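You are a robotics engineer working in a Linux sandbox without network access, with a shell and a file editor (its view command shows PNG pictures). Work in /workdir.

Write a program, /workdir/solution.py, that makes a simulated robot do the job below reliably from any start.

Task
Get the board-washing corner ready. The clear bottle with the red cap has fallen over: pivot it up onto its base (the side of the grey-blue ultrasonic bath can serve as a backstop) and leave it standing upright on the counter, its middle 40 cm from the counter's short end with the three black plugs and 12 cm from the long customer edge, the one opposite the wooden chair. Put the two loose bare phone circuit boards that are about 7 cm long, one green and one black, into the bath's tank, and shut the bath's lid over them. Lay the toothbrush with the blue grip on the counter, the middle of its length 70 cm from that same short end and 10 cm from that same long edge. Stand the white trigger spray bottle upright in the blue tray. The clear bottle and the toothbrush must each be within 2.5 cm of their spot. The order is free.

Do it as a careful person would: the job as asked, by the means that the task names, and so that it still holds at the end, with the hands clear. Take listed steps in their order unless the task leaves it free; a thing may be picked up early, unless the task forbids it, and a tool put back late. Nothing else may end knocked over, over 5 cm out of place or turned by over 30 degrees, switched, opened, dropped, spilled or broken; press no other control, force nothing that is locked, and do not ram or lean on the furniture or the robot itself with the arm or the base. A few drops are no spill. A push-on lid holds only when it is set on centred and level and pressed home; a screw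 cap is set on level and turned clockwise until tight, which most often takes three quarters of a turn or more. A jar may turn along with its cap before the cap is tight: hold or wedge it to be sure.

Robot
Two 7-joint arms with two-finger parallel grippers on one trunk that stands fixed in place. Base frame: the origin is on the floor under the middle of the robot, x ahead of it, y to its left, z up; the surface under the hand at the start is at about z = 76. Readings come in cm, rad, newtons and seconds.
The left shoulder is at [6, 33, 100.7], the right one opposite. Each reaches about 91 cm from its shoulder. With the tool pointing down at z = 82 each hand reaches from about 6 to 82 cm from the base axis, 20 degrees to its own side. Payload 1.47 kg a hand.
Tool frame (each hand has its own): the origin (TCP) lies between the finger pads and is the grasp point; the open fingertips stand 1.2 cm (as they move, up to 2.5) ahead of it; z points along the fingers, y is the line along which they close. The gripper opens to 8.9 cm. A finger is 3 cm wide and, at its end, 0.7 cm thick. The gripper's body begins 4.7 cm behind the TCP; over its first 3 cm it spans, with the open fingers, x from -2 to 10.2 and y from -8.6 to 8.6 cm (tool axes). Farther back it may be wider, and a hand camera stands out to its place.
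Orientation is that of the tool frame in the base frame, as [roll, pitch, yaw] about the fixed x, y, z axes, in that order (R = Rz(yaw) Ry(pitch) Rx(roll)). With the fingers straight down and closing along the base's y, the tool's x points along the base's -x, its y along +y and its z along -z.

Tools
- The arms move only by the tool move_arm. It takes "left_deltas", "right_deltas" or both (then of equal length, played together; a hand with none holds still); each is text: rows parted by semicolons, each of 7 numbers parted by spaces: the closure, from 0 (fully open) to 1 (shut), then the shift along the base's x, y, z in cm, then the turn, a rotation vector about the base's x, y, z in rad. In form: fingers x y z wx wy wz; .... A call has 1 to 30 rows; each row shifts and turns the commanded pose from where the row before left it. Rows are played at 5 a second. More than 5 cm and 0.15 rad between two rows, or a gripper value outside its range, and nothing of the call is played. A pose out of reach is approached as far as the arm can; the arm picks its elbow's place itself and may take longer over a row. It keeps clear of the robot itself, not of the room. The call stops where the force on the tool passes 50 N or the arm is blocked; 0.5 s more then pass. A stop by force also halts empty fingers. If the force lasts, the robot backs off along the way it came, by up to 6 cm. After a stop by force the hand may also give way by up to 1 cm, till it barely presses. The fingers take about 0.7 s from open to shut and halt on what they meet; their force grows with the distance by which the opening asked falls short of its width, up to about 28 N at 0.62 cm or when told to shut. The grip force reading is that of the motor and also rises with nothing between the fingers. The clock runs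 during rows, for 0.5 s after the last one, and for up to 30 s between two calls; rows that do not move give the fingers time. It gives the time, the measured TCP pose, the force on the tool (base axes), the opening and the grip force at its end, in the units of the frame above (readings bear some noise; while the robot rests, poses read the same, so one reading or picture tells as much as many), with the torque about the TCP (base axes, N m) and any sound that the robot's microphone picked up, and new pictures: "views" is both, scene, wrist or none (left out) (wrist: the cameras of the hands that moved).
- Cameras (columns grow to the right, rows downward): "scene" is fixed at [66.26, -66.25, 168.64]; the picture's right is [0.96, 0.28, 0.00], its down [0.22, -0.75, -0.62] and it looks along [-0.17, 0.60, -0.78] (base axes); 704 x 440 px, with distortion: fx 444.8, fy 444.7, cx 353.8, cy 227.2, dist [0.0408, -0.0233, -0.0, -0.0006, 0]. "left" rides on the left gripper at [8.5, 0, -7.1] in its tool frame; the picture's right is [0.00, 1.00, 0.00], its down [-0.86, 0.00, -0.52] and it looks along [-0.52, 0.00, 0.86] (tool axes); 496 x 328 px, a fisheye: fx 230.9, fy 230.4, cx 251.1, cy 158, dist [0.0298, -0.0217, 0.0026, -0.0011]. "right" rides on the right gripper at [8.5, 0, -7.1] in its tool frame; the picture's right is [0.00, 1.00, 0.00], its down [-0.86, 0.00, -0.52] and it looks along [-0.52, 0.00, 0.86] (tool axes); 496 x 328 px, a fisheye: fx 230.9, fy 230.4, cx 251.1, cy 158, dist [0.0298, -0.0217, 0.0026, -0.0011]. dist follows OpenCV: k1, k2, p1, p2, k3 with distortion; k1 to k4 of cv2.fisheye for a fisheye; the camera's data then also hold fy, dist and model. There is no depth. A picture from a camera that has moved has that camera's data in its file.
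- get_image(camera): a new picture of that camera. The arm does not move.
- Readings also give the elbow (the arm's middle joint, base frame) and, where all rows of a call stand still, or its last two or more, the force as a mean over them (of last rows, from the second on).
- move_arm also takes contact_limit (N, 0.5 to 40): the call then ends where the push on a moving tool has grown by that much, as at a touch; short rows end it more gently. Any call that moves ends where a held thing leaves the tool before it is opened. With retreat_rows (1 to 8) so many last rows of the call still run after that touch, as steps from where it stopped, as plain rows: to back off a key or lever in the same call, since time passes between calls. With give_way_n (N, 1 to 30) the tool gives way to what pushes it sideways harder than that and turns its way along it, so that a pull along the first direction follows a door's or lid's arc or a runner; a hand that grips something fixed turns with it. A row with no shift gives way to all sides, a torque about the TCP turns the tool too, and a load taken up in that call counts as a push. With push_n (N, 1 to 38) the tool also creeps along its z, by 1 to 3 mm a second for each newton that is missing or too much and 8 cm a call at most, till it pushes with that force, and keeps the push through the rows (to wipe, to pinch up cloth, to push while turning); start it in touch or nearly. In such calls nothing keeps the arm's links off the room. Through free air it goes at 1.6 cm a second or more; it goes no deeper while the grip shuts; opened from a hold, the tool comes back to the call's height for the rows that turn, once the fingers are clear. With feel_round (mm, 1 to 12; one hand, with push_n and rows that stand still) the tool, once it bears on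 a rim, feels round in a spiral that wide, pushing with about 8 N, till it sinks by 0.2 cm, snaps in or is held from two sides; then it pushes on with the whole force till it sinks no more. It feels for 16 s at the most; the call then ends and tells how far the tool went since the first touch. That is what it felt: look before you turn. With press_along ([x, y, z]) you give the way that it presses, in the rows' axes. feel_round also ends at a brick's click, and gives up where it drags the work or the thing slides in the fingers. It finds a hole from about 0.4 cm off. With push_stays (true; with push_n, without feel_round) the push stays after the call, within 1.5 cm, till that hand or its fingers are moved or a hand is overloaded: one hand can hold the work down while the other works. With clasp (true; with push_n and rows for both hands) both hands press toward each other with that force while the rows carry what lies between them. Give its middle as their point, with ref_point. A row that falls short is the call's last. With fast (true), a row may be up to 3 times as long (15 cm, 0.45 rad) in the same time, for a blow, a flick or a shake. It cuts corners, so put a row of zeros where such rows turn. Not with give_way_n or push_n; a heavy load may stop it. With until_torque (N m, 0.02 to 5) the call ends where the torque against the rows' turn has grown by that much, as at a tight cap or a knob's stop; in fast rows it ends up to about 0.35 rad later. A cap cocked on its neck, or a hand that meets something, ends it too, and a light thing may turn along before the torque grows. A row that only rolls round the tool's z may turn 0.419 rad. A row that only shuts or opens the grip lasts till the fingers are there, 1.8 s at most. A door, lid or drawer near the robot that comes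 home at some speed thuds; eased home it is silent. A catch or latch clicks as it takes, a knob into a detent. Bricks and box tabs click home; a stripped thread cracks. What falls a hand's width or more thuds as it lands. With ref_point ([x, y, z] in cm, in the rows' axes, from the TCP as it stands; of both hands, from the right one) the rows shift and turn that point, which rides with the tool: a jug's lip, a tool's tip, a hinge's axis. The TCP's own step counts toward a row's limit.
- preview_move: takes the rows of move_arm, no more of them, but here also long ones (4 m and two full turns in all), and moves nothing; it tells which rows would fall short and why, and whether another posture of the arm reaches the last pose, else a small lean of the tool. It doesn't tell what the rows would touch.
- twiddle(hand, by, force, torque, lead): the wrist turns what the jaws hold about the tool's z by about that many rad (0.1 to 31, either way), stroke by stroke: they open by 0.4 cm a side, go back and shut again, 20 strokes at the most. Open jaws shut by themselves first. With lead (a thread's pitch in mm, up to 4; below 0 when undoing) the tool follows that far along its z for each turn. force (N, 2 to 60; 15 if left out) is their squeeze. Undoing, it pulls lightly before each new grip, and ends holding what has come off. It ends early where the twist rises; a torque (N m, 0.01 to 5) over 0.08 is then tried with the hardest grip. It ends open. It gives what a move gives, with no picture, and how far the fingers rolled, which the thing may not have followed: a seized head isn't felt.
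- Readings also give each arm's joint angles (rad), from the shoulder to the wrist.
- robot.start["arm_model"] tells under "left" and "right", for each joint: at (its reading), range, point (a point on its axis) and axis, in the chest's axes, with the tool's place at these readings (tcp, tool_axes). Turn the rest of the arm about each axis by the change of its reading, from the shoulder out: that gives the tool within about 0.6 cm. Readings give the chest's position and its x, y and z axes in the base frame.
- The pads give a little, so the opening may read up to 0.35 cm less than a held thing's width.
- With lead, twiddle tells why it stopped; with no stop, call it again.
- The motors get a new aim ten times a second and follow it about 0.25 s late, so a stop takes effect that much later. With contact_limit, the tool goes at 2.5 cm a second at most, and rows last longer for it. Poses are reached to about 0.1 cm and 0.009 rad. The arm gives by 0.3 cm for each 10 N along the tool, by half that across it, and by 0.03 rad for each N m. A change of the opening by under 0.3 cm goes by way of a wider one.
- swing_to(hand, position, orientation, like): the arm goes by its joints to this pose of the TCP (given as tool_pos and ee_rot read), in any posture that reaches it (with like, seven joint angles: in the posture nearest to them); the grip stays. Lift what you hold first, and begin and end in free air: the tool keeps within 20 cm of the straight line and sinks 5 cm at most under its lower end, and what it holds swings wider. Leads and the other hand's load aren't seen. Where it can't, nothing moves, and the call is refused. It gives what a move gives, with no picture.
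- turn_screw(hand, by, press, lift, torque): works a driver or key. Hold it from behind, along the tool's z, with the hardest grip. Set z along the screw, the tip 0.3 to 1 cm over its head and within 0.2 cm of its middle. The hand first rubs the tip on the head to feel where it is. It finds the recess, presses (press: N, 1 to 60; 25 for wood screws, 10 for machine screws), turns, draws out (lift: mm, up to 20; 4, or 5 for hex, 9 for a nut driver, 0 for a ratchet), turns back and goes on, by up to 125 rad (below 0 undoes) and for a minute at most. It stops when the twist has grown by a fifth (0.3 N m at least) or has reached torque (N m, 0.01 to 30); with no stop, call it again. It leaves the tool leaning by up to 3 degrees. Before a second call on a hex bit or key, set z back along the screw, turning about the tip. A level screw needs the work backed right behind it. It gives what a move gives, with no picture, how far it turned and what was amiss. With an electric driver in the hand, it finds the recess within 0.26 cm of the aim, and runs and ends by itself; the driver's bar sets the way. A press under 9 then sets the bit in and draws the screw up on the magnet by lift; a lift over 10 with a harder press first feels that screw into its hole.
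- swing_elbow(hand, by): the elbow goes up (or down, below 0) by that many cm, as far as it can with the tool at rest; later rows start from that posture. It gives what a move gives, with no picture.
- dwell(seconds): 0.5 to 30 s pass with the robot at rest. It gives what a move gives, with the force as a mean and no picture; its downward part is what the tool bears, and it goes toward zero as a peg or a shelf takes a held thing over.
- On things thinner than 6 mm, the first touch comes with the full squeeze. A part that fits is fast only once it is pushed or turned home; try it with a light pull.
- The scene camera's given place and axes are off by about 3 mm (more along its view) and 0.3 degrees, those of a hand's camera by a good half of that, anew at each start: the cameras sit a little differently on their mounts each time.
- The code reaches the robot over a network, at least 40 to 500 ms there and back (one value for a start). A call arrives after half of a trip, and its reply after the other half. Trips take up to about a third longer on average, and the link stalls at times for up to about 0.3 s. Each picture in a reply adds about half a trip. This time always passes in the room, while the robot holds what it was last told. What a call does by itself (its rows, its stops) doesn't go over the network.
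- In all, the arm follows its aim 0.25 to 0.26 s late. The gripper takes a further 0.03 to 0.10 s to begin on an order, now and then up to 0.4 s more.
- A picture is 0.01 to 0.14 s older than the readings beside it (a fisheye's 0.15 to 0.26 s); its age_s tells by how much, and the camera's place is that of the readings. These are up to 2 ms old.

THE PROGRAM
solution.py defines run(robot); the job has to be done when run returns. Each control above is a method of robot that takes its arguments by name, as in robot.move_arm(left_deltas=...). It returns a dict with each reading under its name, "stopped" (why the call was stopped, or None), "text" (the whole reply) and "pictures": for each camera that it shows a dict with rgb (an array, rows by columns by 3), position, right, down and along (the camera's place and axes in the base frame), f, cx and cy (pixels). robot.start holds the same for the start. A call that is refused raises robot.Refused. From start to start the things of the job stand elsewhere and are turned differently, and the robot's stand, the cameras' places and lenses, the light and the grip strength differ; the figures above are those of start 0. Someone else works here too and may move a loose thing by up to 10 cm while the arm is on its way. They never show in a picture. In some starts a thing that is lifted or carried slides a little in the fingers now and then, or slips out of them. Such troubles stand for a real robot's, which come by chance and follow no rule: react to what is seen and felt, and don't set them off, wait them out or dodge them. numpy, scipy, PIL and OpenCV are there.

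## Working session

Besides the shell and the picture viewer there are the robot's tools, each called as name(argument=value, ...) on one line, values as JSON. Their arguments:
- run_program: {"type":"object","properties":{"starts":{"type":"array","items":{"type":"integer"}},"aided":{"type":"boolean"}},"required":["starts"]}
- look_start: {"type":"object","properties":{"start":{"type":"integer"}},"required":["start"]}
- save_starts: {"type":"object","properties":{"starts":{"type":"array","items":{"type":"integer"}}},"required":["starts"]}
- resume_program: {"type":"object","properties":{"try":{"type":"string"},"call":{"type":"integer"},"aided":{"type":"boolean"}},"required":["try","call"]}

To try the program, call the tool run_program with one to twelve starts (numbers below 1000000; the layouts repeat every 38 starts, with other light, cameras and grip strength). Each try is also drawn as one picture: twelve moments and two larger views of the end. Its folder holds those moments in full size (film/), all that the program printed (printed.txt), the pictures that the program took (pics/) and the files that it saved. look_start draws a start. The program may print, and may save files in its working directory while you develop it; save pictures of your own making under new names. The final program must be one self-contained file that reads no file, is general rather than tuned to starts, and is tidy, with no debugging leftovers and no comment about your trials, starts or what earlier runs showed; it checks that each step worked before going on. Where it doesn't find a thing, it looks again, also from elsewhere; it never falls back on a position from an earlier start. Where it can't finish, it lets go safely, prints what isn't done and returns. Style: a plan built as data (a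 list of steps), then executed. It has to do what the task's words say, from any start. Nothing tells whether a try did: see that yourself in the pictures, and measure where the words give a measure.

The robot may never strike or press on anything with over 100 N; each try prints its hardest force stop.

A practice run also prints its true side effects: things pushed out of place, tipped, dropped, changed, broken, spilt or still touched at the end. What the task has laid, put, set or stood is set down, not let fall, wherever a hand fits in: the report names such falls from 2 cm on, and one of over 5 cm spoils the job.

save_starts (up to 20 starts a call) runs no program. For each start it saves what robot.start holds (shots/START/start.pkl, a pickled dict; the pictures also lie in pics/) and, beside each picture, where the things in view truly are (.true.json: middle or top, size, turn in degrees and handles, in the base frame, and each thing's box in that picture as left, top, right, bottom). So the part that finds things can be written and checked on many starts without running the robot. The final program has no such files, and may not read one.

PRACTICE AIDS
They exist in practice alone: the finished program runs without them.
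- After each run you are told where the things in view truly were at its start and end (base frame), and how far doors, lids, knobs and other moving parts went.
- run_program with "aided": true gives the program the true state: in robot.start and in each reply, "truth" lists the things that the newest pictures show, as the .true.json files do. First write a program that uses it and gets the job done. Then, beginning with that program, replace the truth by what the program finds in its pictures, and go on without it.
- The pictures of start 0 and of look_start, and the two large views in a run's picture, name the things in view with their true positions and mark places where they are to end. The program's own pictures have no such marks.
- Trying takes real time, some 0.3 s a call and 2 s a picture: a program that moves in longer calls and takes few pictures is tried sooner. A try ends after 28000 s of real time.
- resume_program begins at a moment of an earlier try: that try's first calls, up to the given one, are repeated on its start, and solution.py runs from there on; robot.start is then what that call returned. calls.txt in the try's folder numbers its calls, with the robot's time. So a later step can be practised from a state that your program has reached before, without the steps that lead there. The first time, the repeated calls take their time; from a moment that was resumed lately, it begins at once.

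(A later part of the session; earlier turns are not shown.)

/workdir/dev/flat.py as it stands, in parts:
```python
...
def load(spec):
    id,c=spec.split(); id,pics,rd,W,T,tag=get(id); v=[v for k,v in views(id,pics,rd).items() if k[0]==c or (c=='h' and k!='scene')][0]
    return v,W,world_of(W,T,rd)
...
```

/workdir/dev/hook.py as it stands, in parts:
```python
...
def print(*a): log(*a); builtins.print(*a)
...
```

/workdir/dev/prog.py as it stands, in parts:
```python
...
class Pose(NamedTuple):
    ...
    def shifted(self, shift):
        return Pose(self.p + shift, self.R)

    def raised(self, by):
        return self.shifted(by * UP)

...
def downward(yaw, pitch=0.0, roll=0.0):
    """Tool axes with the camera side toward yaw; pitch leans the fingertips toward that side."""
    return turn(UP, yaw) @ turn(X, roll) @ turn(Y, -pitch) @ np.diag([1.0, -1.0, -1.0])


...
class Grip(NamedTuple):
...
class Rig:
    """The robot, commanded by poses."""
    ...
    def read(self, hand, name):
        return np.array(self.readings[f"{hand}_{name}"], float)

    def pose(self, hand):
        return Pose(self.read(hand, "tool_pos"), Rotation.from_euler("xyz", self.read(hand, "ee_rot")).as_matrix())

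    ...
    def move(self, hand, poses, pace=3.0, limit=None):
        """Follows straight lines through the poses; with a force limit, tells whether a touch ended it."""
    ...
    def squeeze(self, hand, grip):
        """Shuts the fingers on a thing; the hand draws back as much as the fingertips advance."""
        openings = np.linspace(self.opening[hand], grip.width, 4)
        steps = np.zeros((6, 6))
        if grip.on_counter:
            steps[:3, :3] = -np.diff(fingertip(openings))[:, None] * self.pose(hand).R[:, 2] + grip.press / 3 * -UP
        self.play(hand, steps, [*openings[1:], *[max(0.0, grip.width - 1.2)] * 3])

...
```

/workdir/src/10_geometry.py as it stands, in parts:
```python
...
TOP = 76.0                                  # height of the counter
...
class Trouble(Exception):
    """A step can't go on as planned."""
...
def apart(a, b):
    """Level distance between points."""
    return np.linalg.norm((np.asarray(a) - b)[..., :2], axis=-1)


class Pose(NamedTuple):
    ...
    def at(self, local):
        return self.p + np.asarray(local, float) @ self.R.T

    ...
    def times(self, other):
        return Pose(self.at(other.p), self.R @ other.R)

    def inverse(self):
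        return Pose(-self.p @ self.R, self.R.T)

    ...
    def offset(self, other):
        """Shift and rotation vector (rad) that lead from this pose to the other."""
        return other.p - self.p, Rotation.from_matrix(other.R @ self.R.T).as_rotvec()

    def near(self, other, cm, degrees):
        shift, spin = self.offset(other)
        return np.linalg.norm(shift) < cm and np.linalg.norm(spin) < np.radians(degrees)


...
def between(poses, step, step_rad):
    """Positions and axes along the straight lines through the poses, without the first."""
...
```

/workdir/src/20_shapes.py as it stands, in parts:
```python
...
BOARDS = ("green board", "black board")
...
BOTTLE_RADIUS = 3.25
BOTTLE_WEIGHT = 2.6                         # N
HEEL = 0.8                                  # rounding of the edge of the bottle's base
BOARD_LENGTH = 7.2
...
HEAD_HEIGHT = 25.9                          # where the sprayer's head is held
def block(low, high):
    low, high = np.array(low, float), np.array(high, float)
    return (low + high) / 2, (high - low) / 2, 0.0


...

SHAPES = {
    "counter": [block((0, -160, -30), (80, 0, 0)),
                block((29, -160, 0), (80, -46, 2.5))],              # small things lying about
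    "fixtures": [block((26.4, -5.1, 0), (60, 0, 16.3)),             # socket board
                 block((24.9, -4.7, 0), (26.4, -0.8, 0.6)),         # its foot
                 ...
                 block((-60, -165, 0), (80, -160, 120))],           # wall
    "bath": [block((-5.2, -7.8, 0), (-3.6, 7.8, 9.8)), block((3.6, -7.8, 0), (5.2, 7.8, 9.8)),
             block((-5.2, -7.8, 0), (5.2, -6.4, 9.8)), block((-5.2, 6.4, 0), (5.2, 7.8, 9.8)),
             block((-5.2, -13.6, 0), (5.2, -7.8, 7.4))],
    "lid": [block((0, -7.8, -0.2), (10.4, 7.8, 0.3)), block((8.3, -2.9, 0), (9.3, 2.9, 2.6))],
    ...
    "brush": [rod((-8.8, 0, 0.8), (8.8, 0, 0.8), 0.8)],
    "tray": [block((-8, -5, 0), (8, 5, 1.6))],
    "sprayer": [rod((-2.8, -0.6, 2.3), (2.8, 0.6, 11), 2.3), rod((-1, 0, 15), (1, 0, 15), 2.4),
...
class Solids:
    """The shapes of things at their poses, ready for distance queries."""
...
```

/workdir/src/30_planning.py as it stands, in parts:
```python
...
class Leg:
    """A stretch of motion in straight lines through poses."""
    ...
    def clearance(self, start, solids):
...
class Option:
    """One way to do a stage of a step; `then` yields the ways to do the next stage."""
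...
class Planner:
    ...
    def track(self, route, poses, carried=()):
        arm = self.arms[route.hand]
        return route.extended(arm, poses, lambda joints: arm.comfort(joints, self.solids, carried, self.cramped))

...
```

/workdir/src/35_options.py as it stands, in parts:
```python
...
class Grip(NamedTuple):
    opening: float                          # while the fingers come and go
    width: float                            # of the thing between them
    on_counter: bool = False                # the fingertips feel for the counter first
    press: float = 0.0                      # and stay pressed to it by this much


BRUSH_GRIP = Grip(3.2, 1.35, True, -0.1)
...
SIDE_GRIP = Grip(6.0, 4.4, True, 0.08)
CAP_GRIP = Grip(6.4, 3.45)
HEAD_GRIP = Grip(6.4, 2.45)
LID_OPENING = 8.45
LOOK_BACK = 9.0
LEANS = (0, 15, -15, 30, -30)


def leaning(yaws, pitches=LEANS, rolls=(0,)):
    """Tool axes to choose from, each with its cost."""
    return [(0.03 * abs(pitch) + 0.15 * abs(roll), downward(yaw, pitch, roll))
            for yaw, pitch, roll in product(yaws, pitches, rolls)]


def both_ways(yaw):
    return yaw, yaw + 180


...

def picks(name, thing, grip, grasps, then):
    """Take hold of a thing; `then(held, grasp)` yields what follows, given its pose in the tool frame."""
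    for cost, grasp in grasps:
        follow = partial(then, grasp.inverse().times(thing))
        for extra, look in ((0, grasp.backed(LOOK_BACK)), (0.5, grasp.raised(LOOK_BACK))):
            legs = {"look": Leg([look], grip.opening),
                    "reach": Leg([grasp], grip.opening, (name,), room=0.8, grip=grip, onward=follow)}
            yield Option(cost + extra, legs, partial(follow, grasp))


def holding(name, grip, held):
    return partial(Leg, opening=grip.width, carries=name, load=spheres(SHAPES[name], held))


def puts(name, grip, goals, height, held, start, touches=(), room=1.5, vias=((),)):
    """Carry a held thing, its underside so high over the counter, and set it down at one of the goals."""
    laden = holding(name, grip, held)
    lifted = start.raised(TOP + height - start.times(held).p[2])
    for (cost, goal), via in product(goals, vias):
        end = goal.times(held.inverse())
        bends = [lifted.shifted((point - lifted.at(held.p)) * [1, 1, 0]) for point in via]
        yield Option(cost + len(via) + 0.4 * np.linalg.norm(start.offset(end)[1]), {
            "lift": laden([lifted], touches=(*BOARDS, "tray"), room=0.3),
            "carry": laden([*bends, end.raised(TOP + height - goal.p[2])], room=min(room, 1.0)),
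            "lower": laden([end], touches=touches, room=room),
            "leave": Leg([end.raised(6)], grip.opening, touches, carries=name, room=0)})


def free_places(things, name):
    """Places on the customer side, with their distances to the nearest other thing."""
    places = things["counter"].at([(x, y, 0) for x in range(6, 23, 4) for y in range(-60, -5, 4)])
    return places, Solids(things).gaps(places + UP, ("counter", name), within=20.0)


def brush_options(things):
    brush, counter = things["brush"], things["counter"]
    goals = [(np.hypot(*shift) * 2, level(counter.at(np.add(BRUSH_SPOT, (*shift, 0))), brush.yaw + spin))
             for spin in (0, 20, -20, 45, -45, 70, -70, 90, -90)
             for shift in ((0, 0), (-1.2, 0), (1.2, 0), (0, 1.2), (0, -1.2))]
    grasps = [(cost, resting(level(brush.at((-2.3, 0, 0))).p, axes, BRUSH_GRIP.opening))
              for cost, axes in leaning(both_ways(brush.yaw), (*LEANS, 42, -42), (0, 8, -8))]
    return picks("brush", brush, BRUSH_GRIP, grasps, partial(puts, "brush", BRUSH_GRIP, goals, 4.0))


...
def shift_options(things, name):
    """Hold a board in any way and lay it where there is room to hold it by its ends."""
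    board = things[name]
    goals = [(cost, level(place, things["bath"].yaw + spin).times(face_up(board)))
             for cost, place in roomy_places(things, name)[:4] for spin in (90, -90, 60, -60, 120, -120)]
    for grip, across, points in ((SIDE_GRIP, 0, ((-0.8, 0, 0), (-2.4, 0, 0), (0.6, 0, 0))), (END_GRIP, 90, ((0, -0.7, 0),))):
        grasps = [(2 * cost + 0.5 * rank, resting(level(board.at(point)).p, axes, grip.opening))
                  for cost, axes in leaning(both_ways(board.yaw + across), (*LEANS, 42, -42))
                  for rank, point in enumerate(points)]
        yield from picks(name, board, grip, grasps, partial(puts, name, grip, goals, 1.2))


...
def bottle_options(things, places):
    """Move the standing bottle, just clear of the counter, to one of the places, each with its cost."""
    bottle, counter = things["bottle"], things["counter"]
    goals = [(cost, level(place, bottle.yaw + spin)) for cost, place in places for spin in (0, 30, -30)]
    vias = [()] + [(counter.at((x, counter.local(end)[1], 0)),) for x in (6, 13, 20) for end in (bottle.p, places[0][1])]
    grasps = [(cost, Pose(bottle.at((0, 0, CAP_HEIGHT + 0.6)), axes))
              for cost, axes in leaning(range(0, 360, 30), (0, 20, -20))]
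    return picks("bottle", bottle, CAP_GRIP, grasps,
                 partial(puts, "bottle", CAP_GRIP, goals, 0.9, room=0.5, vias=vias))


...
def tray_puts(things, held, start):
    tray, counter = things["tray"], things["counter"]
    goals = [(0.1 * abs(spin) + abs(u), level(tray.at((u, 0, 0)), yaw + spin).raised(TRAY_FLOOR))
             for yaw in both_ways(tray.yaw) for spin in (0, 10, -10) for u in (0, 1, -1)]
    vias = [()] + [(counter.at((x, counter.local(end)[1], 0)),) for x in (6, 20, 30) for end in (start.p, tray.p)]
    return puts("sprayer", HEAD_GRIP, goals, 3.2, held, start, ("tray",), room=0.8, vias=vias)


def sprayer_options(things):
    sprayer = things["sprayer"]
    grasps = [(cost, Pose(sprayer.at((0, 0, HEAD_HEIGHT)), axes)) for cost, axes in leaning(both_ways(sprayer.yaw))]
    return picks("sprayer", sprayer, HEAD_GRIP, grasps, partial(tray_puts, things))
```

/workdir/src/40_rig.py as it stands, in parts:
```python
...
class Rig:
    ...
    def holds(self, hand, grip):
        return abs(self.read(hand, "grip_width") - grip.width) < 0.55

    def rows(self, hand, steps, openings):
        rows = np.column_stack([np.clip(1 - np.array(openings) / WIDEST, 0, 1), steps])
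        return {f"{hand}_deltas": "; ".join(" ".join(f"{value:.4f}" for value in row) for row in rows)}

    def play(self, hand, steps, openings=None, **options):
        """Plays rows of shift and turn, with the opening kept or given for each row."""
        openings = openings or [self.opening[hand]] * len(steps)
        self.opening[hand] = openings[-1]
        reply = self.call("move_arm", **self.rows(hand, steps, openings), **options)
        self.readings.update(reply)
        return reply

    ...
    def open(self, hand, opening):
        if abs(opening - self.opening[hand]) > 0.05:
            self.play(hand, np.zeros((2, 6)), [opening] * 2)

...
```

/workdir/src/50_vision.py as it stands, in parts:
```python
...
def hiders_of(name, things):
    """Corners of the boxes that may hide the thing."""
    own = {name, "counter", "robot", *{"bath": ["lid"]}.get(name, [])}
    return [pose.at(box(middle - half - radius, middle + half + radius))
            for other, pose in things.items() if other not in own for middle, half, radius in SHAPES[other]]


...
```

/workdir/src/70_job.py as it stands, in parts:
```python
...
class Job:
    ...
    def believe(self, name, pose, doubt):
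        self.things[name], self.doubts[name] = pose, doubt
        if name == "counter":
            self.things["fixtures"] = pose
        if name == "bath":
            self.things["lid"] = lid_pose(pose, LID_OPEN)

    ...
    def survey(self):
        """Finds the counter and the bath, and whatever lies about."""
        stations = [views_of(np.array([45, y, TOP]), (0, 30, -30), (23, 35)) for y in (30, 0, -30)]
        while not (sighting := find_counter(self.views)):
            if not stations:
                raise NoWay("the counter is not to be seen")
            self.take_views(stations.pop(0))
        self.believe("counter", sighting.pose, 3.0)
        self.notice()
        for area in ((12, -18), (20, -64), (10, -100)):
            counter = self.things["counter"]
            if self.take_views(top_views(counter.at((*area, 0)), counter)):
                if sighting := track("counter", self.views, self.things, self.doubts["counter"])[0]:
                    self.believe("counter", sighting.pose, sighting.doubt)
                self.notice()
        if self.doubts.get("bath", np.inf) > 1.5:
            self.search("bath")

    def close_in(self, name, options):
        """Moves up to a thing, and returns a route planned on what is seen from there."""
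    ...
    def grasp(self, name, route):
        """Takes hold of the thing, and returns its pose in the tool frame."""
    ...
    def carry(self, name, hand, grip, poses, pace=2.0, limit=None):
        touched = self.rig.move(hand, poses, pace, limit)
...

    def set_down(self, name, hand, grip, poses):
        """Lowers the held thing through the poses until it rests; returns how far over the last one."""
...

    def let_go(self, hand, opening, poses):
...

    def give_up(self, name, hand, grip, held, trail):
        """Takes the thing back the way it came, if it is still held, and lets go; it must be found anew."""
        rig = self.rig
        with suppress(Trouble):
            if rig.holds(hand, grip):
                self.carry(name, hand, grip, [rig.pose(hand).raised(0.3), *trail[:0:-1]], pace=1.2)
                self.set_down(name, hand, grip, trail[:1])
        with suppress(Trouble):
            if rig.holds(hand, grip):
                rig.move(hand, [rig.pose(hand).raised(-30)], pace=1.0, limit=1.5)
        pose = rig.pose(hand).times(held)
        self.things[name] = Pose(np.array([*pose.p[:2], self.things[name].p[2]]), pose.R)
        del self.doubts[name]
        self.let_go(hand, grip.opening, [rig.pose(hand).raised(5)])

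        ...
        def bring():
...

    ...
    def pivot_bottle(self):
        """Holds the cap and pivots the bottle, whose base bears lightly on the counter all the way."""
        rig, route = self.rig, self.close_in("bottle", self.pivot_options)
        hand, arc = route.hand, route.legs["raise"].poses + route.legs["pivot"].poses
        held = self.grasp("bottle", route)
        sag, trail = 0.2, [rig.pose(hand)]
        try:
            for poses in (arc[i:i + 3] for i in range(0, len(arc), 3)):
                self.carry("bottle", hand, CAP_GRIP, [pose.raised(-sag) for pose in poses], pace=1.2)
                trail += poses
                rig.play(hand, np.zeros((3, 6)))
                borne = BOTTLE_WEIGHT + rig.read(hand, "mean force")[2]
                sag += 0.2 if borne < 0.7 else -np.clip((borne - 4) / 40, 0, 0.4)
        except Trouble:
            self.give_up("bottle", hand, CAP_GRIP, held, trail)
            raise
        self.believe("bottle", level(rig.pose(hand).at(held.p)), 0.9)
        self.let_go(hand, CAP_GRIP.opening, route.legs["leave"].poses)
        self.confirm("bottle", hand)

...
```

View /workdir/v/a.png

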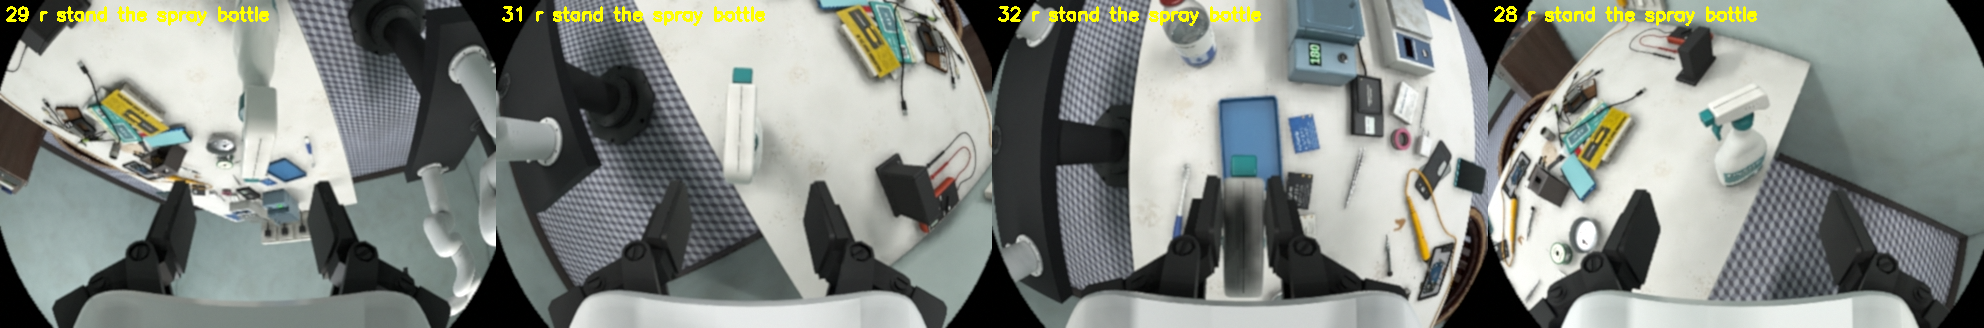

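View /workdir/v/b.png

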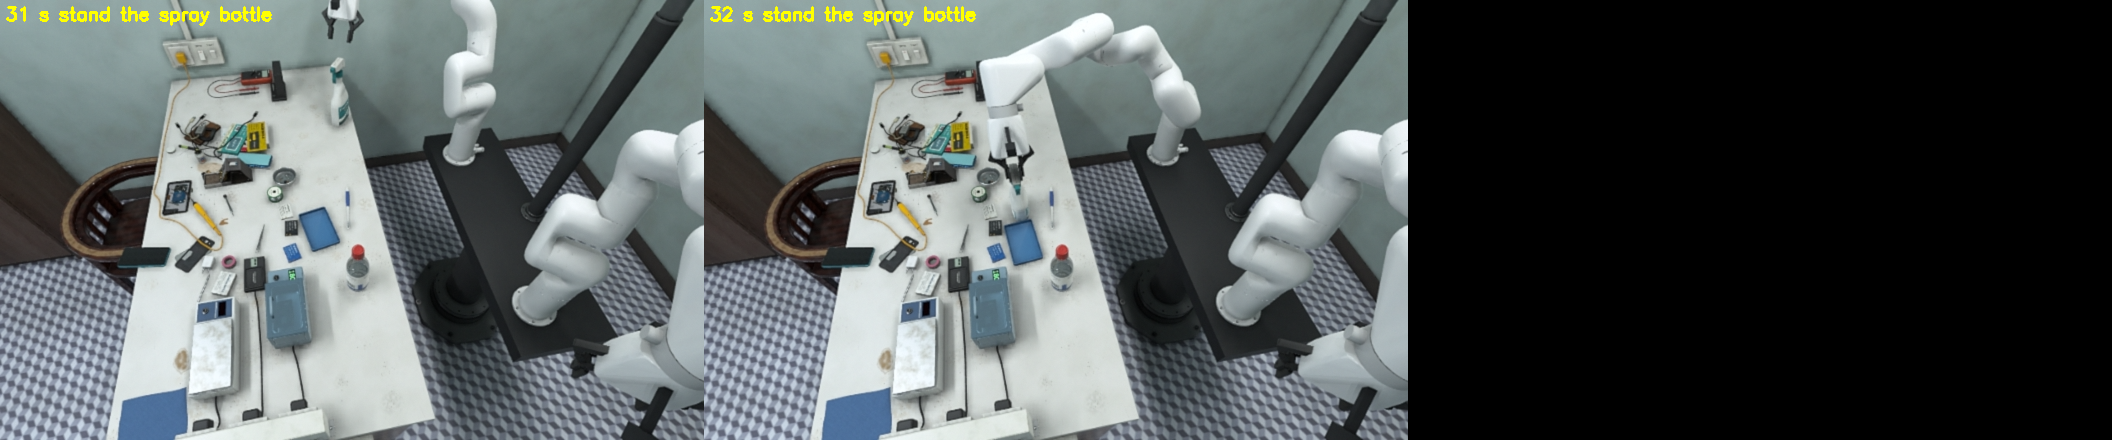

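```bash
cd /workdir
grep -n 'preview\|left the tool\|heard' runs/013_start*/log.txt | grep -v 'every row' | cut -c1-330; awk '/== pivot the bottle/{f=1} /== stand the bottle clear/{f=0} f' runs/013_start0/log.txt | grep '#' | cut -c1-150; awk '/== lay the tooth/{f=1} /== stand the spray/{f=0} f' runs/013_start0/log.txt | grep '#' | cut -c1-150 | head -22
```

```text
runs/013_start0/log.txt:282:    #126 mo l t321 [71.67, 20.09, 88.2] F [-0.2, 0.3, -0.2] q [ 0.2  0.5 -0.   1.7 -0.1  0.5  0.3] w 8.4 lim 5 TOUCH ['heard: thud']
runs/013_start0/log.txt:314:    #143 mo r t356 [44.62, -18.71, 81.7] F [0.3, -0.4, 0.6] q [ 1.4  0.1 -1.   2.4  0.2  0.6 -1.2] w 0.0 lim 3.5 stopped in row 2 (right hand): the held thing left the tool; the commanded pose is now the measured one 
runs/013_start0/log.txt:317:lay the toothbrush on its spot: the right arm stopped in row 2 (right hand): the held thing left the tool; the commanded pose is now the measured one
runs/013_start10/log.txt:288:    #127 mo l t322 [81.5, 25.45, 88.33] F [-0.4, -0.2, 1.0] q [-0.3  0.9  0.6  1.3 -0.9  0.7  0.6] w 8.41 lim 5 TOUCH ['heard: thud']
runs/013_start10/log.txt:389:    #180 mo r t450 [50.86, -61.39, 110.09] F [0.0, -0.2, -0.1] q [-1.3  0.3  0.6  1.4  0.3  1.6 -1.7] w 6.39 lim   ['heard: thud, thud, thud, thud']
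    #27 mo l t99 [57.2, 23.0, 113.91] F [0.2, -0.6, 0.1] q [-0.4  0.3  0.7  1.3 -0.2  1.7  0.3] w 8.53 lim   
    #28 sw l t103 [43.13, 18.31, 113.97] F [0.5, 1.1, 0.1] q [ 1.5 -0.7 -0.7  2.1 -0.7  1.5 -2.2] w 8.53 lim   
    #29 mo l t104 [43.12, 18.3, 113.97] F [-0.26, -0.02, -0.13] q [ 1.5 -0.7 -0.7  2.  -0.7  1.5 -2.2] w 6.37 lim   
    #30 mo l t107 [43.11, 18.38, 88.63] F [-0.6, -0.4, -0.1] q [ 1.5 -0.6 -1.1  2.7 -1.2  0.7 -1.9] w 6.37 lim   
    #31 mo l t108 [43.12, 18.37, 88.67] F [0.01, -0.24, -0.15] q [ 1.5 -0.6 -1.1  2.7 -1.2  0.7 -1.9] w 6.37 lim   
    #32 mo l t111 [40.59, 18.02, 88.45] F [-0.2, 0.6, -0.4] q [ 1.5 -0.6 -1.1  2.6 -0.9  0.9 -2. ] w 6.37 lim   
    #33 mo l t112 [40.59, 18.04, 88.43] F [-0.12, -0.05, -0.17] q [ 1.5 -0.6 -1.1  2.6 -0.9  0.9 -2. ] w 6.37 lim   
    #34 preview every row is in reach
    #35 mo l t116 [40.54, 18.16, 88.53] F [0.0, -0.2, 0.2] q [ 1.5 -0.6 -1.1  2.6 -0.9  0.9 -2. ] w 6.37 lim   
    #36 mo l t120 [42.7, 18.24, 79.8] F [0.6, 0.5, -0.9] q [ 2.  -0.3 -1.7  2.6 -1.   0.5 -2. ] w 6.37 lim 3  
    #37 mo l t122 [42.67, 18.19, 79.78] F [-0.07, 0.1, 0.15] q [ 2.  -0.3 -1.7  2.6 -1.   0.5 -2. ] w 3.43 lim   
    #38 mo l t124 [40.25, 17.73, 83.66] F [0.2, 0.0, 2.1] q [ 1.8 -0.5 -1.4  2.5 -0.7  0.9 -2.1] w 3.43 lim   
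    #39 mo l t126 [40.25, 17.76, 83.65] F [-0.45, -0.25, 0.73] q [ 1.8 -0.5 -1.4  2.5 -0.7  0.9 -2.1] w 3.43 lim   
    #40 mo l t128 [40.52, 15.98, 87.32] F [-1.5, 0.7, 1.6] q [ 2.  -0.6 -1.5  2.3 -0.5  1.1 -2.2] w 3.43 lim   
    #41 mo l t129 [40.53, 15.97, 87.32] F [-0.49, 0.1, 1.3] q [ 2.  -0.6 -1.5  2.3 -0.5  1.1 -2.2] w 3.43 lim   
    #42 mo l t131 [41.96, 14.47, 90.59] F [-1.3, -0.5, 2.6] q [ 2.2 -0.7 -1.7  2.  -0.3  1.3 -2.1] w 3.43 lim   
    #43 mo l t132 [41.97, 14.48, 90.58] F [-0.9, -0.22, 3.01] q [ 2.2 -0.7 -1.7  2.  -0.3  1.3 -2.1] w 3.43 lim   
    #44 mo l t134 [44.77, 13.83, 92.99] F [0.6, -0.3, 2.8] q [ 2.3 -0.8 -1.8  1.9 -0.1  1.4 -2. ] w 3.43 lim   
    #45 mo l t136 [44.76, 13.83, 92.99] F [0.26, -0.42, 2.87] q [ 2.3 -0.8 -1.8  1.9 -0.1  1.4 -2. ] w 3.43 lim   
    #46 mo l t138 [47.38, 15.22, 94.64] F [0.8, 0.9, 0.1] q [ 2.1 -0.8 -1.8  1.9  0.1  1.4 -1.9] w 3.43 lim   
    #47 mo l t139 [47.37, 15.2, 94.64] F [0.98, -0.26, 0.52] q [ 2.1 -0.8 -1.8  1.9  0.1  1.4 -1.9] w 3.43 lim   
    #48 mo l t141 [50.16, 18.57, 95.54] F [0.7, -1.2, 7.7] q [ 1.9 -0.9 -1.8  2.   0.3  1.2 -1.9] w 3.43 lim   
    #49 mo l t142 [50.16, 18.57, 95.54] F [1.3, -0.92, 7.93] q [ 1.9 -0.9 -1.8  2.   0.3  1.2 -1.9] w 3.43 lim   
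    #50 mo l t145 [49.41, 23.27, 95.56] F [4.3, 3.2, 19.6] q [ 1.5 -1.  -1.6  2.4  0.5  0.7 -2. ] w 3.43 lim   
    #51 mo l t146 [49.38, 23.26, 95.56] F [4.45, 1.66, 19.67] q [ 1.5 -1.  -1.6  2.4  0.5  0.7 -2. ] w 3.43 lim   
    #52 mo l t148 [49.4, 23.29, 95.57] F [0.18, 0.07, 0.28] q [ 1.5 -1.  -1.6  2.4  0.5  0.7 -2. ] w 6.43 lim   
    #53 mo l t150 [48.59, 22.83, 101.09] F [0.2, -0.1, -0.4] q [ 1.4 -1.  -1.5  2.4  0.6  0.8 -1.9] w 6.43 lim   
    #54 mo l t151 [48.59, 22.82, 101.09] F [0.06, -0.32, -0.14] q [ 1.4 -1.  -1.5  2.4  0.6  0.8 -1.9] w 6.43 lim   
    #129 mo l t327 [56.91, 22.3, 113.88] F [-0.6, 0.0, 0.5] q [ 0.2 -0.1 -0.   1.7 -0.1  1.2  0.3] w 8.4 lim   
    #130 sw l t329 [25.95, 60.01, 118.0] F [0.2, 0.7, 0.6] q [-0.9 -0.4 -0.   1.8 -0.   1.7 -0. ] w 8.4 lim   
    #131 sw r t332 [56.6, -20.78, 114.06] F [0.0, 0.3, 0.3] q [ 1.   0.3 -0.9  1.3  0.2  1.7 -1.3] w 8.91 lim   
    #132 mo r t334 [56.59, -20.79, 114.04] F [-0.05, -0.02, -0.01] q [ 1.   0.3 -0.9  1.3  0.2  1.7 -1.3] w 3.16 lim   
    #133 mo r t337 [72.18, -17.14, 87.28] F [-0.4, -0.4, -0.3] q [ 0.6  1.  -0.7  1.   0.6  1.3 -1.4] w 3.16 lim   
    #134 mo r t338 [72.17, -17.17, 87.28] F [-0.05, -0.16, 0.13] q [ 0.6  1.  -0.7  1.   0.6  1.3 -1.4] w 3.16 lim   
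    #135 preview every row is in reach
    #136 mo r t340 [71.93, -17.42, 87.49] F [-0.8, -0.2, -0.8] q [ 0.6  1.  -0.7  1.1  0.6  1.3 -1.5] w 3.16 lim   
    #137 mo r t344 [71.83, -17.35, 79.42] F [0.9, 0.2, 0.6] q [ 0.6  1.  -0.6  1.1  0.6  1.1 -1.5] w 3.16 lim 3  
    #138 mo r t346 [71.99, -17.28, 78.91] F [0.2, 0.2, -0.4] q [ 0.6  1.  -0.6  1.1  0.6  1.1 -1.5] w 3.16 lim 3 TOUCH 
    #139 mo r t348 [72.0, -17.38, 79.1] F [-0.23, -0.06, -0.16] q [ 0.6  1.  -0.6  1.1  0.6  1.1 -1.5] w 1.49 lim   
    #140 mo r t350 [71.95, -17.37, 82.49] F [-0.2, 0.8, -0.8] q [ 0.6  1.  -0.7  1.1  0.6  1.2 -1.5] w 1.49 lim   
    #141 mo r t353 [44.62, -18.64, 82.38] F [0.7, 0.2, -1.0] q [ 1.4  0.1 -1.   2.4  0.1  0.7 -1.2] w 1.49 lim   
    #142 mo r t354 [44.65, -18.63, 82.38] F [0.25, -0.04, 0.02] q [ 1.4  0.1 -1.   2.4  0.1  0.7 -1.2] w 1.49 lim   
    #143 mo r t356 [44.62, -18.71, 81.7] F [0.3, -0.4, 0.6] q [ 1.4  0.1 -1.   2.4  0.2  0.6 -1.2] w 0.0 lim 3.5 stopped in row 2 (right hand): the he
    #144 mo r t357 [44.65, -18.68, 81.68] F [0.02, -0.21, 0.0] q [ 1.4  0.1 -1.   2.4  0.2  0.6 -1.2] w 3.22 lim   
    #145 mo r t359 [44.69, -18.71, 86.7] F [0.0, -0.1, 0.4] q [ 1.4 -0.1 -1.   2.4 -0.1  0.8 -1. ] w 3.22 lim   
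    #146 mo r t361 [44.7, -18.71, 86.69] F [0.02, 0.02, 0.19] q [ 1.4 -0.1 -1.   2.4 -0.1  0.8 -1. ] w 8.89 lim   
    #147 mo r t364 [39.69, -16.57, 113.96] F [-0.2, -0.7, -0.5] q [ 0.9 -0.6 -0.2  2.2 -0.4  1.3  0.8] w 8.89 lim   
    #148 mo r t365 [39.7, -16.57, 113.93] F [-0.14, 0.16, 0.08] q [ 0.9 -0.6 -0.2  2.2 -0.4  1.3  0.8] w 8.89 lim   
    #149 mo r t369 [39.7, -16.57, 113.93] F [-0.02, 0.03, 0.09] q [ 0.9 -0.6 -0.2  2.2 -0.4  1.3  0.8] w 3.18 lim   
    #150 mo r t372 [41.34, -17.23, 87.43] F [0.1, 0.2, -0.2] q [ 1.4 -0.2 -1.   2.5 -0.3  0.8 -0.8] w 3.18 lim   
```

```bash
cd /workdir && cat > solution.py <<'E'
import sys; sys.path.insert(0,'/workdir/dev')
import numpy as np
from scipy.spatial.transform import Rotation as Rt
import prog as P
np.set_printoptions(precision=2, suppress=True, linewidth=200)
def run(robot):
    rig = P.Rig.__new__(P.Rig); rig.robot, rig.readings = robot, dict(robot.start); rig.opening = dict(left=8.9, right=6.4)
    h='right'
    def tell(tag, pic=True):
        s=''
        if pic:
            r=robot.get_image(camera='scene')
            T={t['name']:t for t in r['truth'] if 'centre' in t}
            t=T.get('alcohol spray')
            if t: s='spray %s yaw %s tilt %s rel %s'%(t['centre'],t['yaw'],t['tilt'],np.array(t['centre'])-rig.pose(h).p)
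        print(tag, 't',rig.readings['time_s'], rig.pose(h).p, 'F', rig.read(h,'wrist_force'), 'T', rig.read(h,'torque'), 'w', rig.read(h,'grip_width'), rig.read(h,'grip_force'), (rig.readings['stopped'] or '')[:140], s)
    yaw=-122; c=np.array([50.5,-61,0])+0.45*np.array([np.cos(np.radians(yaw)),np.sin(np.radians(yaw)),0])
    g=P.Pose(c+[0,0,76+23.0], P.downward(yaw+180))
    print(rig.pose(h).yaw)
    rig.move(h,[g.raised(9)])
    print(rig.move(h,[g],pace=1.5,limit=3)); tell('down',False)
    rig.squeeze(h,P.Grip(6.4,2.45)); tell('grip')
    up=g.raised(4.5); rig.move(h,[up],pace=1.0); tell('lift')
    a,b=up.shifted([8,15,0]),up.shifted([6,32,0])
    for i,p in enumerate([a,b,a,b,a,b]):
        t=rig.move(h,[p],pace=2.0,limit=4); tell('carry %d %s'%(i,t))
        if t: break
    else:
        t=rig.move(h,[a.raised(-3.8)],pace=2.0,limit=4); tell('low %s'%t)
        t=rig.move(h,[b.raised(-5.5)],pace=2.0,limit=4); tell('slope %s'%t)
E
```

```text
(no output)
```

resume_program(try="013_start10", call=167, aided=true)

```text
start 10: the program ran to its end; ended at 431 s after 8 calls; force stops 0; side effects: spirit spray is still touched; picture: runs/014_start10/film.png
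truly, at the start (base frame, cm): bath fluid bottle middle [62.8, 24.9, 79.2], turned 90.0 degrees; customer side top [57.5, -23.0, 76.0], turned 90.0 degrees; corroded green phone board middle [67.6, 32.6, 76.1], turned 83.0 degrees; ultrasonic tank top [78.5, 25.0, 81.3], turned 90.0 degrees; corroded black phone board middle [61.7, 48.1, 76.1], turned 7.0 degrees; bath lid middle [72.2, 25.0, 91.7], turned to 100.0 degrees (shut 0.0, open 100.0); board brush middle [82.5, -10.0, 76.8], turned 82.0 degrees; alcohol spray middle [50.5, -61.0, 89.5], turned -122.0 degrees; blue parts tray top [66.7, -5.2, 76.3], turned -78.0 degrees; lid middle [53.6, 24.9, 79.1], turned 90.0 degrees
truly, at the end (base frame, cm): bath fluid bottle middle [57.3, 16.8, 85.9], turned 3.0 degrees; customer side top [57.5, -23.0, 76.0], turned 90.0 degrees; corroded green phone board middle [79.6, 25.3, 81.8], turned -89.0 degrees; corroded black phone board middle [79.4, 24.8, 81.5], turned 92.0 degrees; bath lid middle [79.0, 25.0, 86.3], turned to -0.0 degrees (shut 0.0, open 100.0); board brush middle [55.3, -12.9, 76.8], turned 82.0 degrees; alcohol spray middle [56.9, -45.9, 89.6], turned -118.0 degrees; blue parts tray top [66.7, -5.2, 76.3], turned -78.0 degrees; alcohol spray trigger middle [59.4, -43.1, 98.6], turned to -0.0 degrees (shut 0.0, open 20.0); dead sim holder middle [75.2, -31.4, 76.5], turned -60.0 degrees; steel scrap dish middle [76.5, -30.5, 77.1], turned 90.0 degrees; dead vibration motor middle [78.1, -30.9, 76.5], turned 60.0 degrees; grey tip box middle [83.6, -55.1, 77.3], turned 90.0 degrees; dead camera module middle [76.1, -28.9, 76.7], turned -180.0 degrees; yellow iron card middle [86.1, -53.9, 78.7], its own corners [[89.9, -62.3, 78.7], [89.8, -45.3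, 78.6], [82.3, -45.4, 78.7], [82.4, -62.4, 78.7]], 100% lying open; small battery box middle [85.0, -40.1, 76.5], turned 74.0 degrees
truly, parts that move: bath lid turns from 0 (shut) to 100 (open) degrees: 100 at the start, -0 to 100 on the way, -0 at the end; alcohol spray trigger turns from 0 (shut) to 20 (open) degrees: -0 at the start, -0 to -0 on the way, -0 at the end; bath start key slides from 0 (shut) to 2 (open) mm: -0 at the start, -0 to -0 on the way, -0 at the end; warmer key slides from 0 (shut) to 2 (open) mm: -0 at the start, -0 to -0 on the way, -0 at the end; tweezer leg turns from 0 (shut) to 3 (open) degrees: -0 at the start, -0 to -0 on the way, -0 at the end
59.98868115019719
False
down t 418.4 [ 50.19 -61.34  98.83] F [-0.1 -0.4  0.1] T [0.02 0.02 0.  ] w 6.41 0.1  
grip t 420.8 [ 50.21 -61.35  98.84] F [0.4 0.  0.1] T [0.05 0.02 0.01] w 3.27 27.6  spray [50.5, -61.0, 89.5] yaw -122.0 tilt 0 rel [ 0.29  0.35 -9.34]
lift t 422.9 [ 50.18 -61.45 103.5 ] F [-0.1  0.9 -8.6] T [-0.02  0.06  0.02] w 3.27 27.4  spray [50.4, -61.0, 94.2] yaw -122.0 tilt 0 rel [ 0.22  0.45 -9.3 ]
carry 0 True t 430.4 [ 57.55 -47.71 103.92] F [-0.9 -0.2 -0.3] T [ 0.   -0.03 -0.02] w 3.4 0.1 stopped in row 9 (right hand): the force on the tool changed by as much as was asked; the commanded pose now lies on the row's line, as far  spray [56.8, -45.9, 89.6] yaw -118.0 tilt 5 rel [ -0.75   1.81 -14.32]
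```

```bash
cd /workdir
python3 - <<'E'
import re
def sub(f, a, b, n=1):
    s=open(f).read(); assert s.count(a)>=1, (f,a); assert n==0 or s.count(a)==n,(f,a,s.count(a)); open(f,'w').write(s.replace(a,b))
G,S,PL,O,R,V,J,P=['src/'+x for x in '10_geometry.py 20_shapes.py 30_planning.py 35_options.py 40_rig.py 50_vision.py 70_job.py 80_plan.py'.split()]
sub(G,'''    def near(self, other, cm, degrees):''','''    def toward(self, other, part):
        shift, spin = self.offset(other)
        return Pose(self.p + part * shift, Rotation.from_rotvec(part * spin).as_matrix() @ self.R)

    def near(self, other, cm, degrees):''')
sub(S,'''    "counter": [block((0, -160, -30), (80, 0, 0)),
                block((29, -160, 0), (80, -46, 2.5))],              # small things lying about
''','''    "counter": [block((0, -160, -30), (80, 0, 0))],
    "clutter": [block((28.6, -160, 0), (80, -46, 2.5))],            # small things lying about
''')
sub(S,'''    "tray": [block((-8, -5, 0), (8, 5, 1.6))],''','''    "tray": rim(8, 5, 0.5, 1.6),''')
sub(S,'''    "bath": [block((-5.2, -7.8, 0), (-3.6, 7.8, 9.8)), block((3.6, -7.8, 0), (5.2, 7.8, 9.8)),
             block((-5.2, -7.8, 0), (5.2, -6.4, 9.8)), block((-5.2, 6.4, 0), (5.2, 7.8, 9.8)),
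             block((-5.2, -13.6, 0), (5.2, -7.8, 7.4))],''','''    "bath": [*rim(5.2, 7.8, 1.5, 9.8), block((-5.2, -13.6, 0), (5.2, -7.8, 7.4))],''')
sub(S,'''SHAPES = {''','''def rim(x, y, thickness, height):
    """Four walls round the origin."""
    return [block((-x, -y, 0), (thickness - x, y, height)), block((x - thickness, -y, 0), (x, y, height)),
            block((-x, -y, 0), (x, thickness - y, height)), block((-x, y - thickness, 0), (x, y, height))]


SHAPES = {''')
sub(S,'''BOTTLE_WEIGHT = 2.6                         # N
''','')
sub(O,'''    press: float = 0.0                      # and stay pressed to it by this much
''','''    press: float = 0.0                      # and stay pressed to it by this much
    weight: float = 0.0                     # N, of a thing that is heavy enough to be felt
''')
sub(O,'''CAP_GRIP = Grip(6.4, 3.45)
HEAD_GRIP = Grip(6.4, 2.45)
''','''CAP_GRIP = Grip(6.4, 3.45, weight=2.6)
HEAD_GRIP = Grip(6.4, 2.45, weight=8.2)
''')
sub(O,'''grip.opening, (name,), room=0.8, grip=grip''','''grip.opening, (name, "clutter"), room=0.8, grip=grip''')
s=open(O).read()
a=s.index('def puts('); b=s.index('def free_places')
s=s[:a]+'''def puts(name, grip, goals, heights, held, start, touches=(), room=1.5, vias=((),)):
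    """Carry a held thing and set it down at one of the goals.

    Its underside keeps one of the heights over the counter, and the last of them near the goal.
    """
    def at_height(pose, height):
        return pose.raised(TOP + height - pose.times(held).p[2])

    laden = holding(name, grip, held)
    for (cost, goal), via, height in product(goals, vias, heights):
        end = goal.times(held.inverse())
        lifted = at_height(start, max(height, start.times(held).p[2] - TOP))
        way = [lifted, *(lifted.shifted((point - lifted.at(held.p)) * [1, 1, 0]) for point in via)]
        if height < heights[-1]:
            near = way[-1].toward(at_height(end, height), 1 - HOP / max(HOP, apart(way[-1].p, end.p)))
            way += [near, at_height(near, heights[-1])]
        yield Option(cost + len(via) + 1.5 * (height - heights[0]) + 0.4 * np.linalg.norm(start.offset(end)[1]), {
            "lift": laden(way[:1], touches=(*BOARDS, "tray", "clutter"), room=0.3),
            "carry": laden([*way[1:], at_height(end, heights[-1])], room=min(room, 1.0)),
            "lower": laden([end], touches=touches, room=room),
            "leave": Leg([end.raised(6)], grip.opening, touches, carries=name, room=0)})


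'''+s[b:]
open(O,'w').write(s)
sub(O,'LOOK_BACK = 9.0\n','LOOK_BACK = 9.0\nHOP = 15.0                                  # a low carry rises this far before its goal\n')
sub(O,'BRUSH_GRIP, goals, 4.0)','BRUSH_GRIP, goals, (4.0,))')
sub(O,'grip, goals, 1.2)','grip, goals, (1.2,))')
sub(O,'CAP_GRIP, goals, 0.9, room','CAP_GRIP, goals, (0.9,), room')
sub(O,'''for x in (6, 20, 30) for end in (start.p, tray.p)]
    return puts("sprayer", HEAD_GRIP, goals, 3.2, held, start, ("tray",), room=0.8, vias=vias)''','''for x in (6, 20, 30) for end in (start.p, tray.p)]
    return puts("sprayer", HEAD_GRIP, goals, (0.9, 3.0), held, start, ("tray", "clutter"), room=0.8, vias=vias)''')
sub(O,'''    grasps = [(cost, Pose(sprayer.at((0, 0, HEAD_HEIGHT)), axes)) for cost, axes in leaning(both_ways(sprayer.yaw))]
''','''    grasps = [(cost + 1.5 * (axes[:, 0] @ sprayer.R[:, 0] > 0), Pose(sprayer.at((0, 0, HEAD_HEIGHT)), axes))
              for cost, axes in leaning(both_ways(sprayer.yaw))]
''')
sub(O,'''def sprayer_options(things):
''','''def sprayer_options(things):
    """Hold the head from above, best with the camera on the side from which it sees the nozzle."""
''')
sub(O,'''def picks(name''','''def way_back(name, grip, held, trail, solids):
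    """The trail from its end back to where the held thing could be set down, and the pose for that."""
    way, first = [trail[-1], *map(Pose, *between(trail[::-1], 2.0, 0.1))], trail[0]
    for i, pose in enumerate(way):
        down = pose.raised(first.p[2] - pose.p[2])
        if np.allclose(pose.R[2], first.R[2], atol=0.05) and holding(name, grip, held)([down]).clearance(pose, solids) > 0.8:
            return way[:i + 1], down
    return way, first


def picks(name''')
sub(V,'own = {name, "counter", "robot",','own = {name, "counter", "clutter", "robot",')
sub(R,'''    def rows(self''','''    def load(self, hand):
        """The weight that the hand bears at rest."""
        return -self.play(hand, np.zeros((3, 6)))[f"{hand}_mean force"][2]

    def rows(self''')
sub(J,'''            self.things["fixtures"] = pose
''','''            self.things["fixtures"] = self.things["clutter"] = pose
''')
sub(J,'''                if sighting := track("counter", self.views, self.things, self.doubts["counter"])[0]:
                    self.believe''','''                sighting = track("counter", self.views, self.things, self.doubts["counter"])[0]
                if sighting and sighting.doubt < self.doubts["counter"]:
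                    self.believe''')
s=open(J).read()
a=s.index('    def give_up('); b=s.index('        try:\n            bring()')
s=s[:a]+'''    def bring(self, name, route, grip, trail):
        """Lifts and carries the held thing, noting the way; a heavy one must keep its weight on the hand."""
        rig, hand = self.rig, route.hand
        stretches = [(pose, 1.0, None) for pose in route.legs["lift"].poses]
        stretches += [(pose, 2.0, 0.7 * grip.weight) for pose in route.legs["carry"].poses]
        for pose, pace, limit in stretches:
            if self.carry(name, hand, grip, [pose], pace, limit) or (grip.weight and rig.load(hand) < grip.weight / 2):
                raise Trouble(f"the {name} has slid down in the fingers or met something")
            trail.append(pose)

    def give_up(self, name, hand, grip, held, trail, lift=2.0):
        """Sets the thing down on a free place, if it is still held, and lets go; it must be found anew."""
        rig = self.rig
        rig.play(hand, np.zeros((6, 6)))
        with suppress(Trouble):
            if rig.holds(hand, grip):
                way, down = way_back(name, grip, held, [*trail, rig.pose(hand)], Solids(self.things))
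                if len(way) > 1:
                    self.carry(name, hand, grip, [pose.raised(lift) for pose in way], pace=1.5)
                self.set_down(name, hand, grip, [down])
        with suppress(Trouble):
            if rig.holds(hand, grip):
                rig.move(hand, [rig.pose(hand).raised(-30)], pace=1.0, limit=1.5)
        pose = rig.pose(hand).times(held)
        self.things[name] = Pose(np.array([*pose.p[:2], self.things[name].p[2]]), pose.R)
        del self.doubts[name]
        self.let_go(hand, grip.opening, [rig.pose(hand).raised(5)])

    def transfer(self, name, options):
        """Picks a thing up, carries it over its goal, looks once more, and sets it down."""
        rig, route = self.rig, self.close_in(name, options)
        hand, reach = route.hand, route.legs["reach"]
        held, grip = self.grasp(name, route), reach.grip
        trail = [rig.pose(hand)]
'''+s[b:]
s=s.replace('            bring()\n','            self.bring(name, route, grip, trail)\n')
open(J,'w').write(s)
sub(J,'''            for poses in (arc[i:i + 3] for i in range(0, len(arc), 3)):''','''            for poses in (arc[i:i + 2] for i in range(0, len(arc), 2)):''')
sub(J,'''                rig.play(hand, np.zeros((3, 6)))
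                borne = BOTTLE_WEIGHT + rig.read(hand, "mean force")[2]
                sag += 0.2 if borne < 0.7 else -np.clip((borne - 4) / 40, 0, 0.4)
''','''                borne = CAP_GRIP.weight - rig.load(hand)
                sag += 0.15 if borne < 0.7 else -np.clip((borne - 3) / 35, 0, 0.5)
''')
sub(J,'CAP_GRIP, held, trail)','CAP_GRIP, held, trail, lift=0.0)')
E
cat dev/feas.py; cat dev/world.py
```

```text
import sys,time,pickle; sys.path.insert(0,'/workdir/dev')
import numpy as np, prog as P, world
from scipy.spatial.transform import Rotation
def setup(s):
    st=pickle.load(open(f'/workdir/shots/{s}/start.pkl','rb'))
    chest=P.Pose(np.array(st['chest position']),np.array(st['chest axes']).T)
    arms={h:P.Arm(st['arm_model'][h],chest) for h in P.HANDS}
    poses={h:P.Pose(np.array(st[h+'_tool_pos']),Rotation.from_euler('xyz',st[h+'_ee_rot']).as_matrix()) for h in P.HANDS}
    joints={h:np.array(st[h+'_joint angles']) for h in P.HANDS}
    W=world.poses(P,world.start_truth(s)); W['robot']=P.Pose(np.zeros(3),np.eye(3)); W['fixtures']=W['counter']; W['lid']=P.lid_pose(W['bath'],100)
    return arms,poses,joints,W
def tag(r,t0):
    if r is None: return '--(%.0f)'%(time.time()-t0)
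    g=r.legs.get('reach',r.legs['look']).poses[-1]
    return '%s%02d c%.1f(%.0f)'%(r.hand[0].upper(),np.degrees(np.arccos(-g.R[2,2].clip(-1,1))),r.comfort.max(),time.time()-t0)
def seq(arms,poses,joints,W):
    out=[]
    def plan(label,opts):
        t0=time.time(); pl=P.Planner(arms,poses,joints,P.Solids(W)); r=pl.fresh(opts); out.append(label+':'+tag(r,t0)+('!' if r and pl.cramped else '')); return r
    def moved(n,r,leg='lower'):
        W[n]=r.legs[leg].poses[-1].times(r.legs['reach'].poses[-1].inverse().times(W[n]))
    if 'brush' in W:
        r=plan('br',P.brush_options(W))
        if r: moved('brush',r)
    left=[b for b in P.BOARDS if b in W]
    for b in list(left):
        r=plan(b[0],P.tank_options(W,b))
        if r: moved(b,r); left.remove(b)
    r=plan('pv',P.pivot_options(W))
    if r:
        moved('bottle',r,'pivot'); W['bottle']=P.level(W['bottle'].p)
        if left:
            r=plan('as',P.aside_options(W,left))
            if r: moved('bottle',r)
    for b in left*2:
        if W[b].p[2]>78: continue
        r=plan(b[0],P.tank_options(W,b))
        if not r:
            r=plan('sh',P.shift_options(W,b))
            if r: moved(b,r); r=plan(b[0],P.tank_options(W,b))
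        if r: moved(b,r)
    if any(W[b].p[2]<78 for b in left): out.append('BOARDFAIL')
    r=plan('sp',P.spot_options(W))
    if r: moved('bottle',r)
    r=plan('lid',P.lid_options(W)); W['lid']=P.lid_pose(W['bath'],0)
    if 'sprayer' in W and 'tray' in W: r=plan('spr',P.sprayer_options(W))
    return ' '.join(out)
def one(s):
    a=setup(s); W=a[3]
    return f"{s} {W['counter'].p[:2]} "+seq(*a)
if __name__=='__main__':
    from multiprocessing import Pool
    for l in Pool(2).imap(one,[int(x) for x in sys.argv[1:]] or range(38)):
        if len(sys.argv)>1 or 'FAIL' in l or '!' in l or any(k+':--' in l for k in ('br','pv','as','sh','sp','lid','spr')): print(l,flush=True)
"""truth -> poses"""
import json,pickle,numpy as np
NAMES={'corroded green phone board':'green board','corroded black phone board':'black board','board brush':'brush','alcohol spray':'sprayer','blue parts tray':'tray','bath fluid bottle':'bottle'}
def keyed(things):
    return {t['name']+('_top' if 'top' in t else ''):t for t in things}
def start_truth(s):
    T={}
    for c in ('scene','left','right'):
        T.update(keyed(json.load(open(f'/workdir/shots/{s}/pics/000_{c}.true.json'))['things']))
    return T
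def poses(P,T):
    W={}
    if 'customer side_top' in T:
        t=T['customer side_top']; yaw=P.wrapped(t['yaw']-90)
        if abs(yaw)>90: yaw=P.wrapped(yaw+180)
        W['counter']=P.level(P.level(t['top'],yaw).at((-12.5,80,0)),yaw)
    if 'ultrasonic tank_top' in T:
        t=T['ultrasonic tank_top']; yaw=P.wrapped(t['yaw']-90)
        if abs(yaw)>90: yaw=P.wrapped(yaw+180)
        W['bath']=P.level(t['top'],yaw)
    elif 'counter' in W: W['bath']=P.level(W['counter'].at((33.5,-32,0)),W['counter'].yaw)
    for k,n in NAMES.items():
        if k not in T: continue
        t=T[k]; c=np.array(t['centre'],float); pose=P.level(c,t['yaw'])
        if n=='sprayer':
            pose=P.level(pose.at((.45,0,0)),t['yaw'])
            if t['tilt']>15: continue
        if 'board' in n:
            if c[2]>78: pose=pose.raised(c[2]-76.15)
            if t['tilt']>90: pose=P.Pose(pose.p,pose.R@P.turn(P.X,180))
        if n=='bottle':
            if t['tilt']<20: pose=P.level(T['lid']['centre'] if 'lid' in T and T['lid']['centre'][2]>90 else c,0)
            elif 'lid' in T:
                cap=np.array(T['lid']['centre'],float); a=P.unit(cap-c); R=P.turn(P.UP,P.heading(a))@P.turn(P.Y,90-np.degrees(np.arcsin(a[2])))
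                pose=P.Pose(cap-a*P.CAP_HEIGHT,R)
            else: continue
        W[n]=pose
    return W
```

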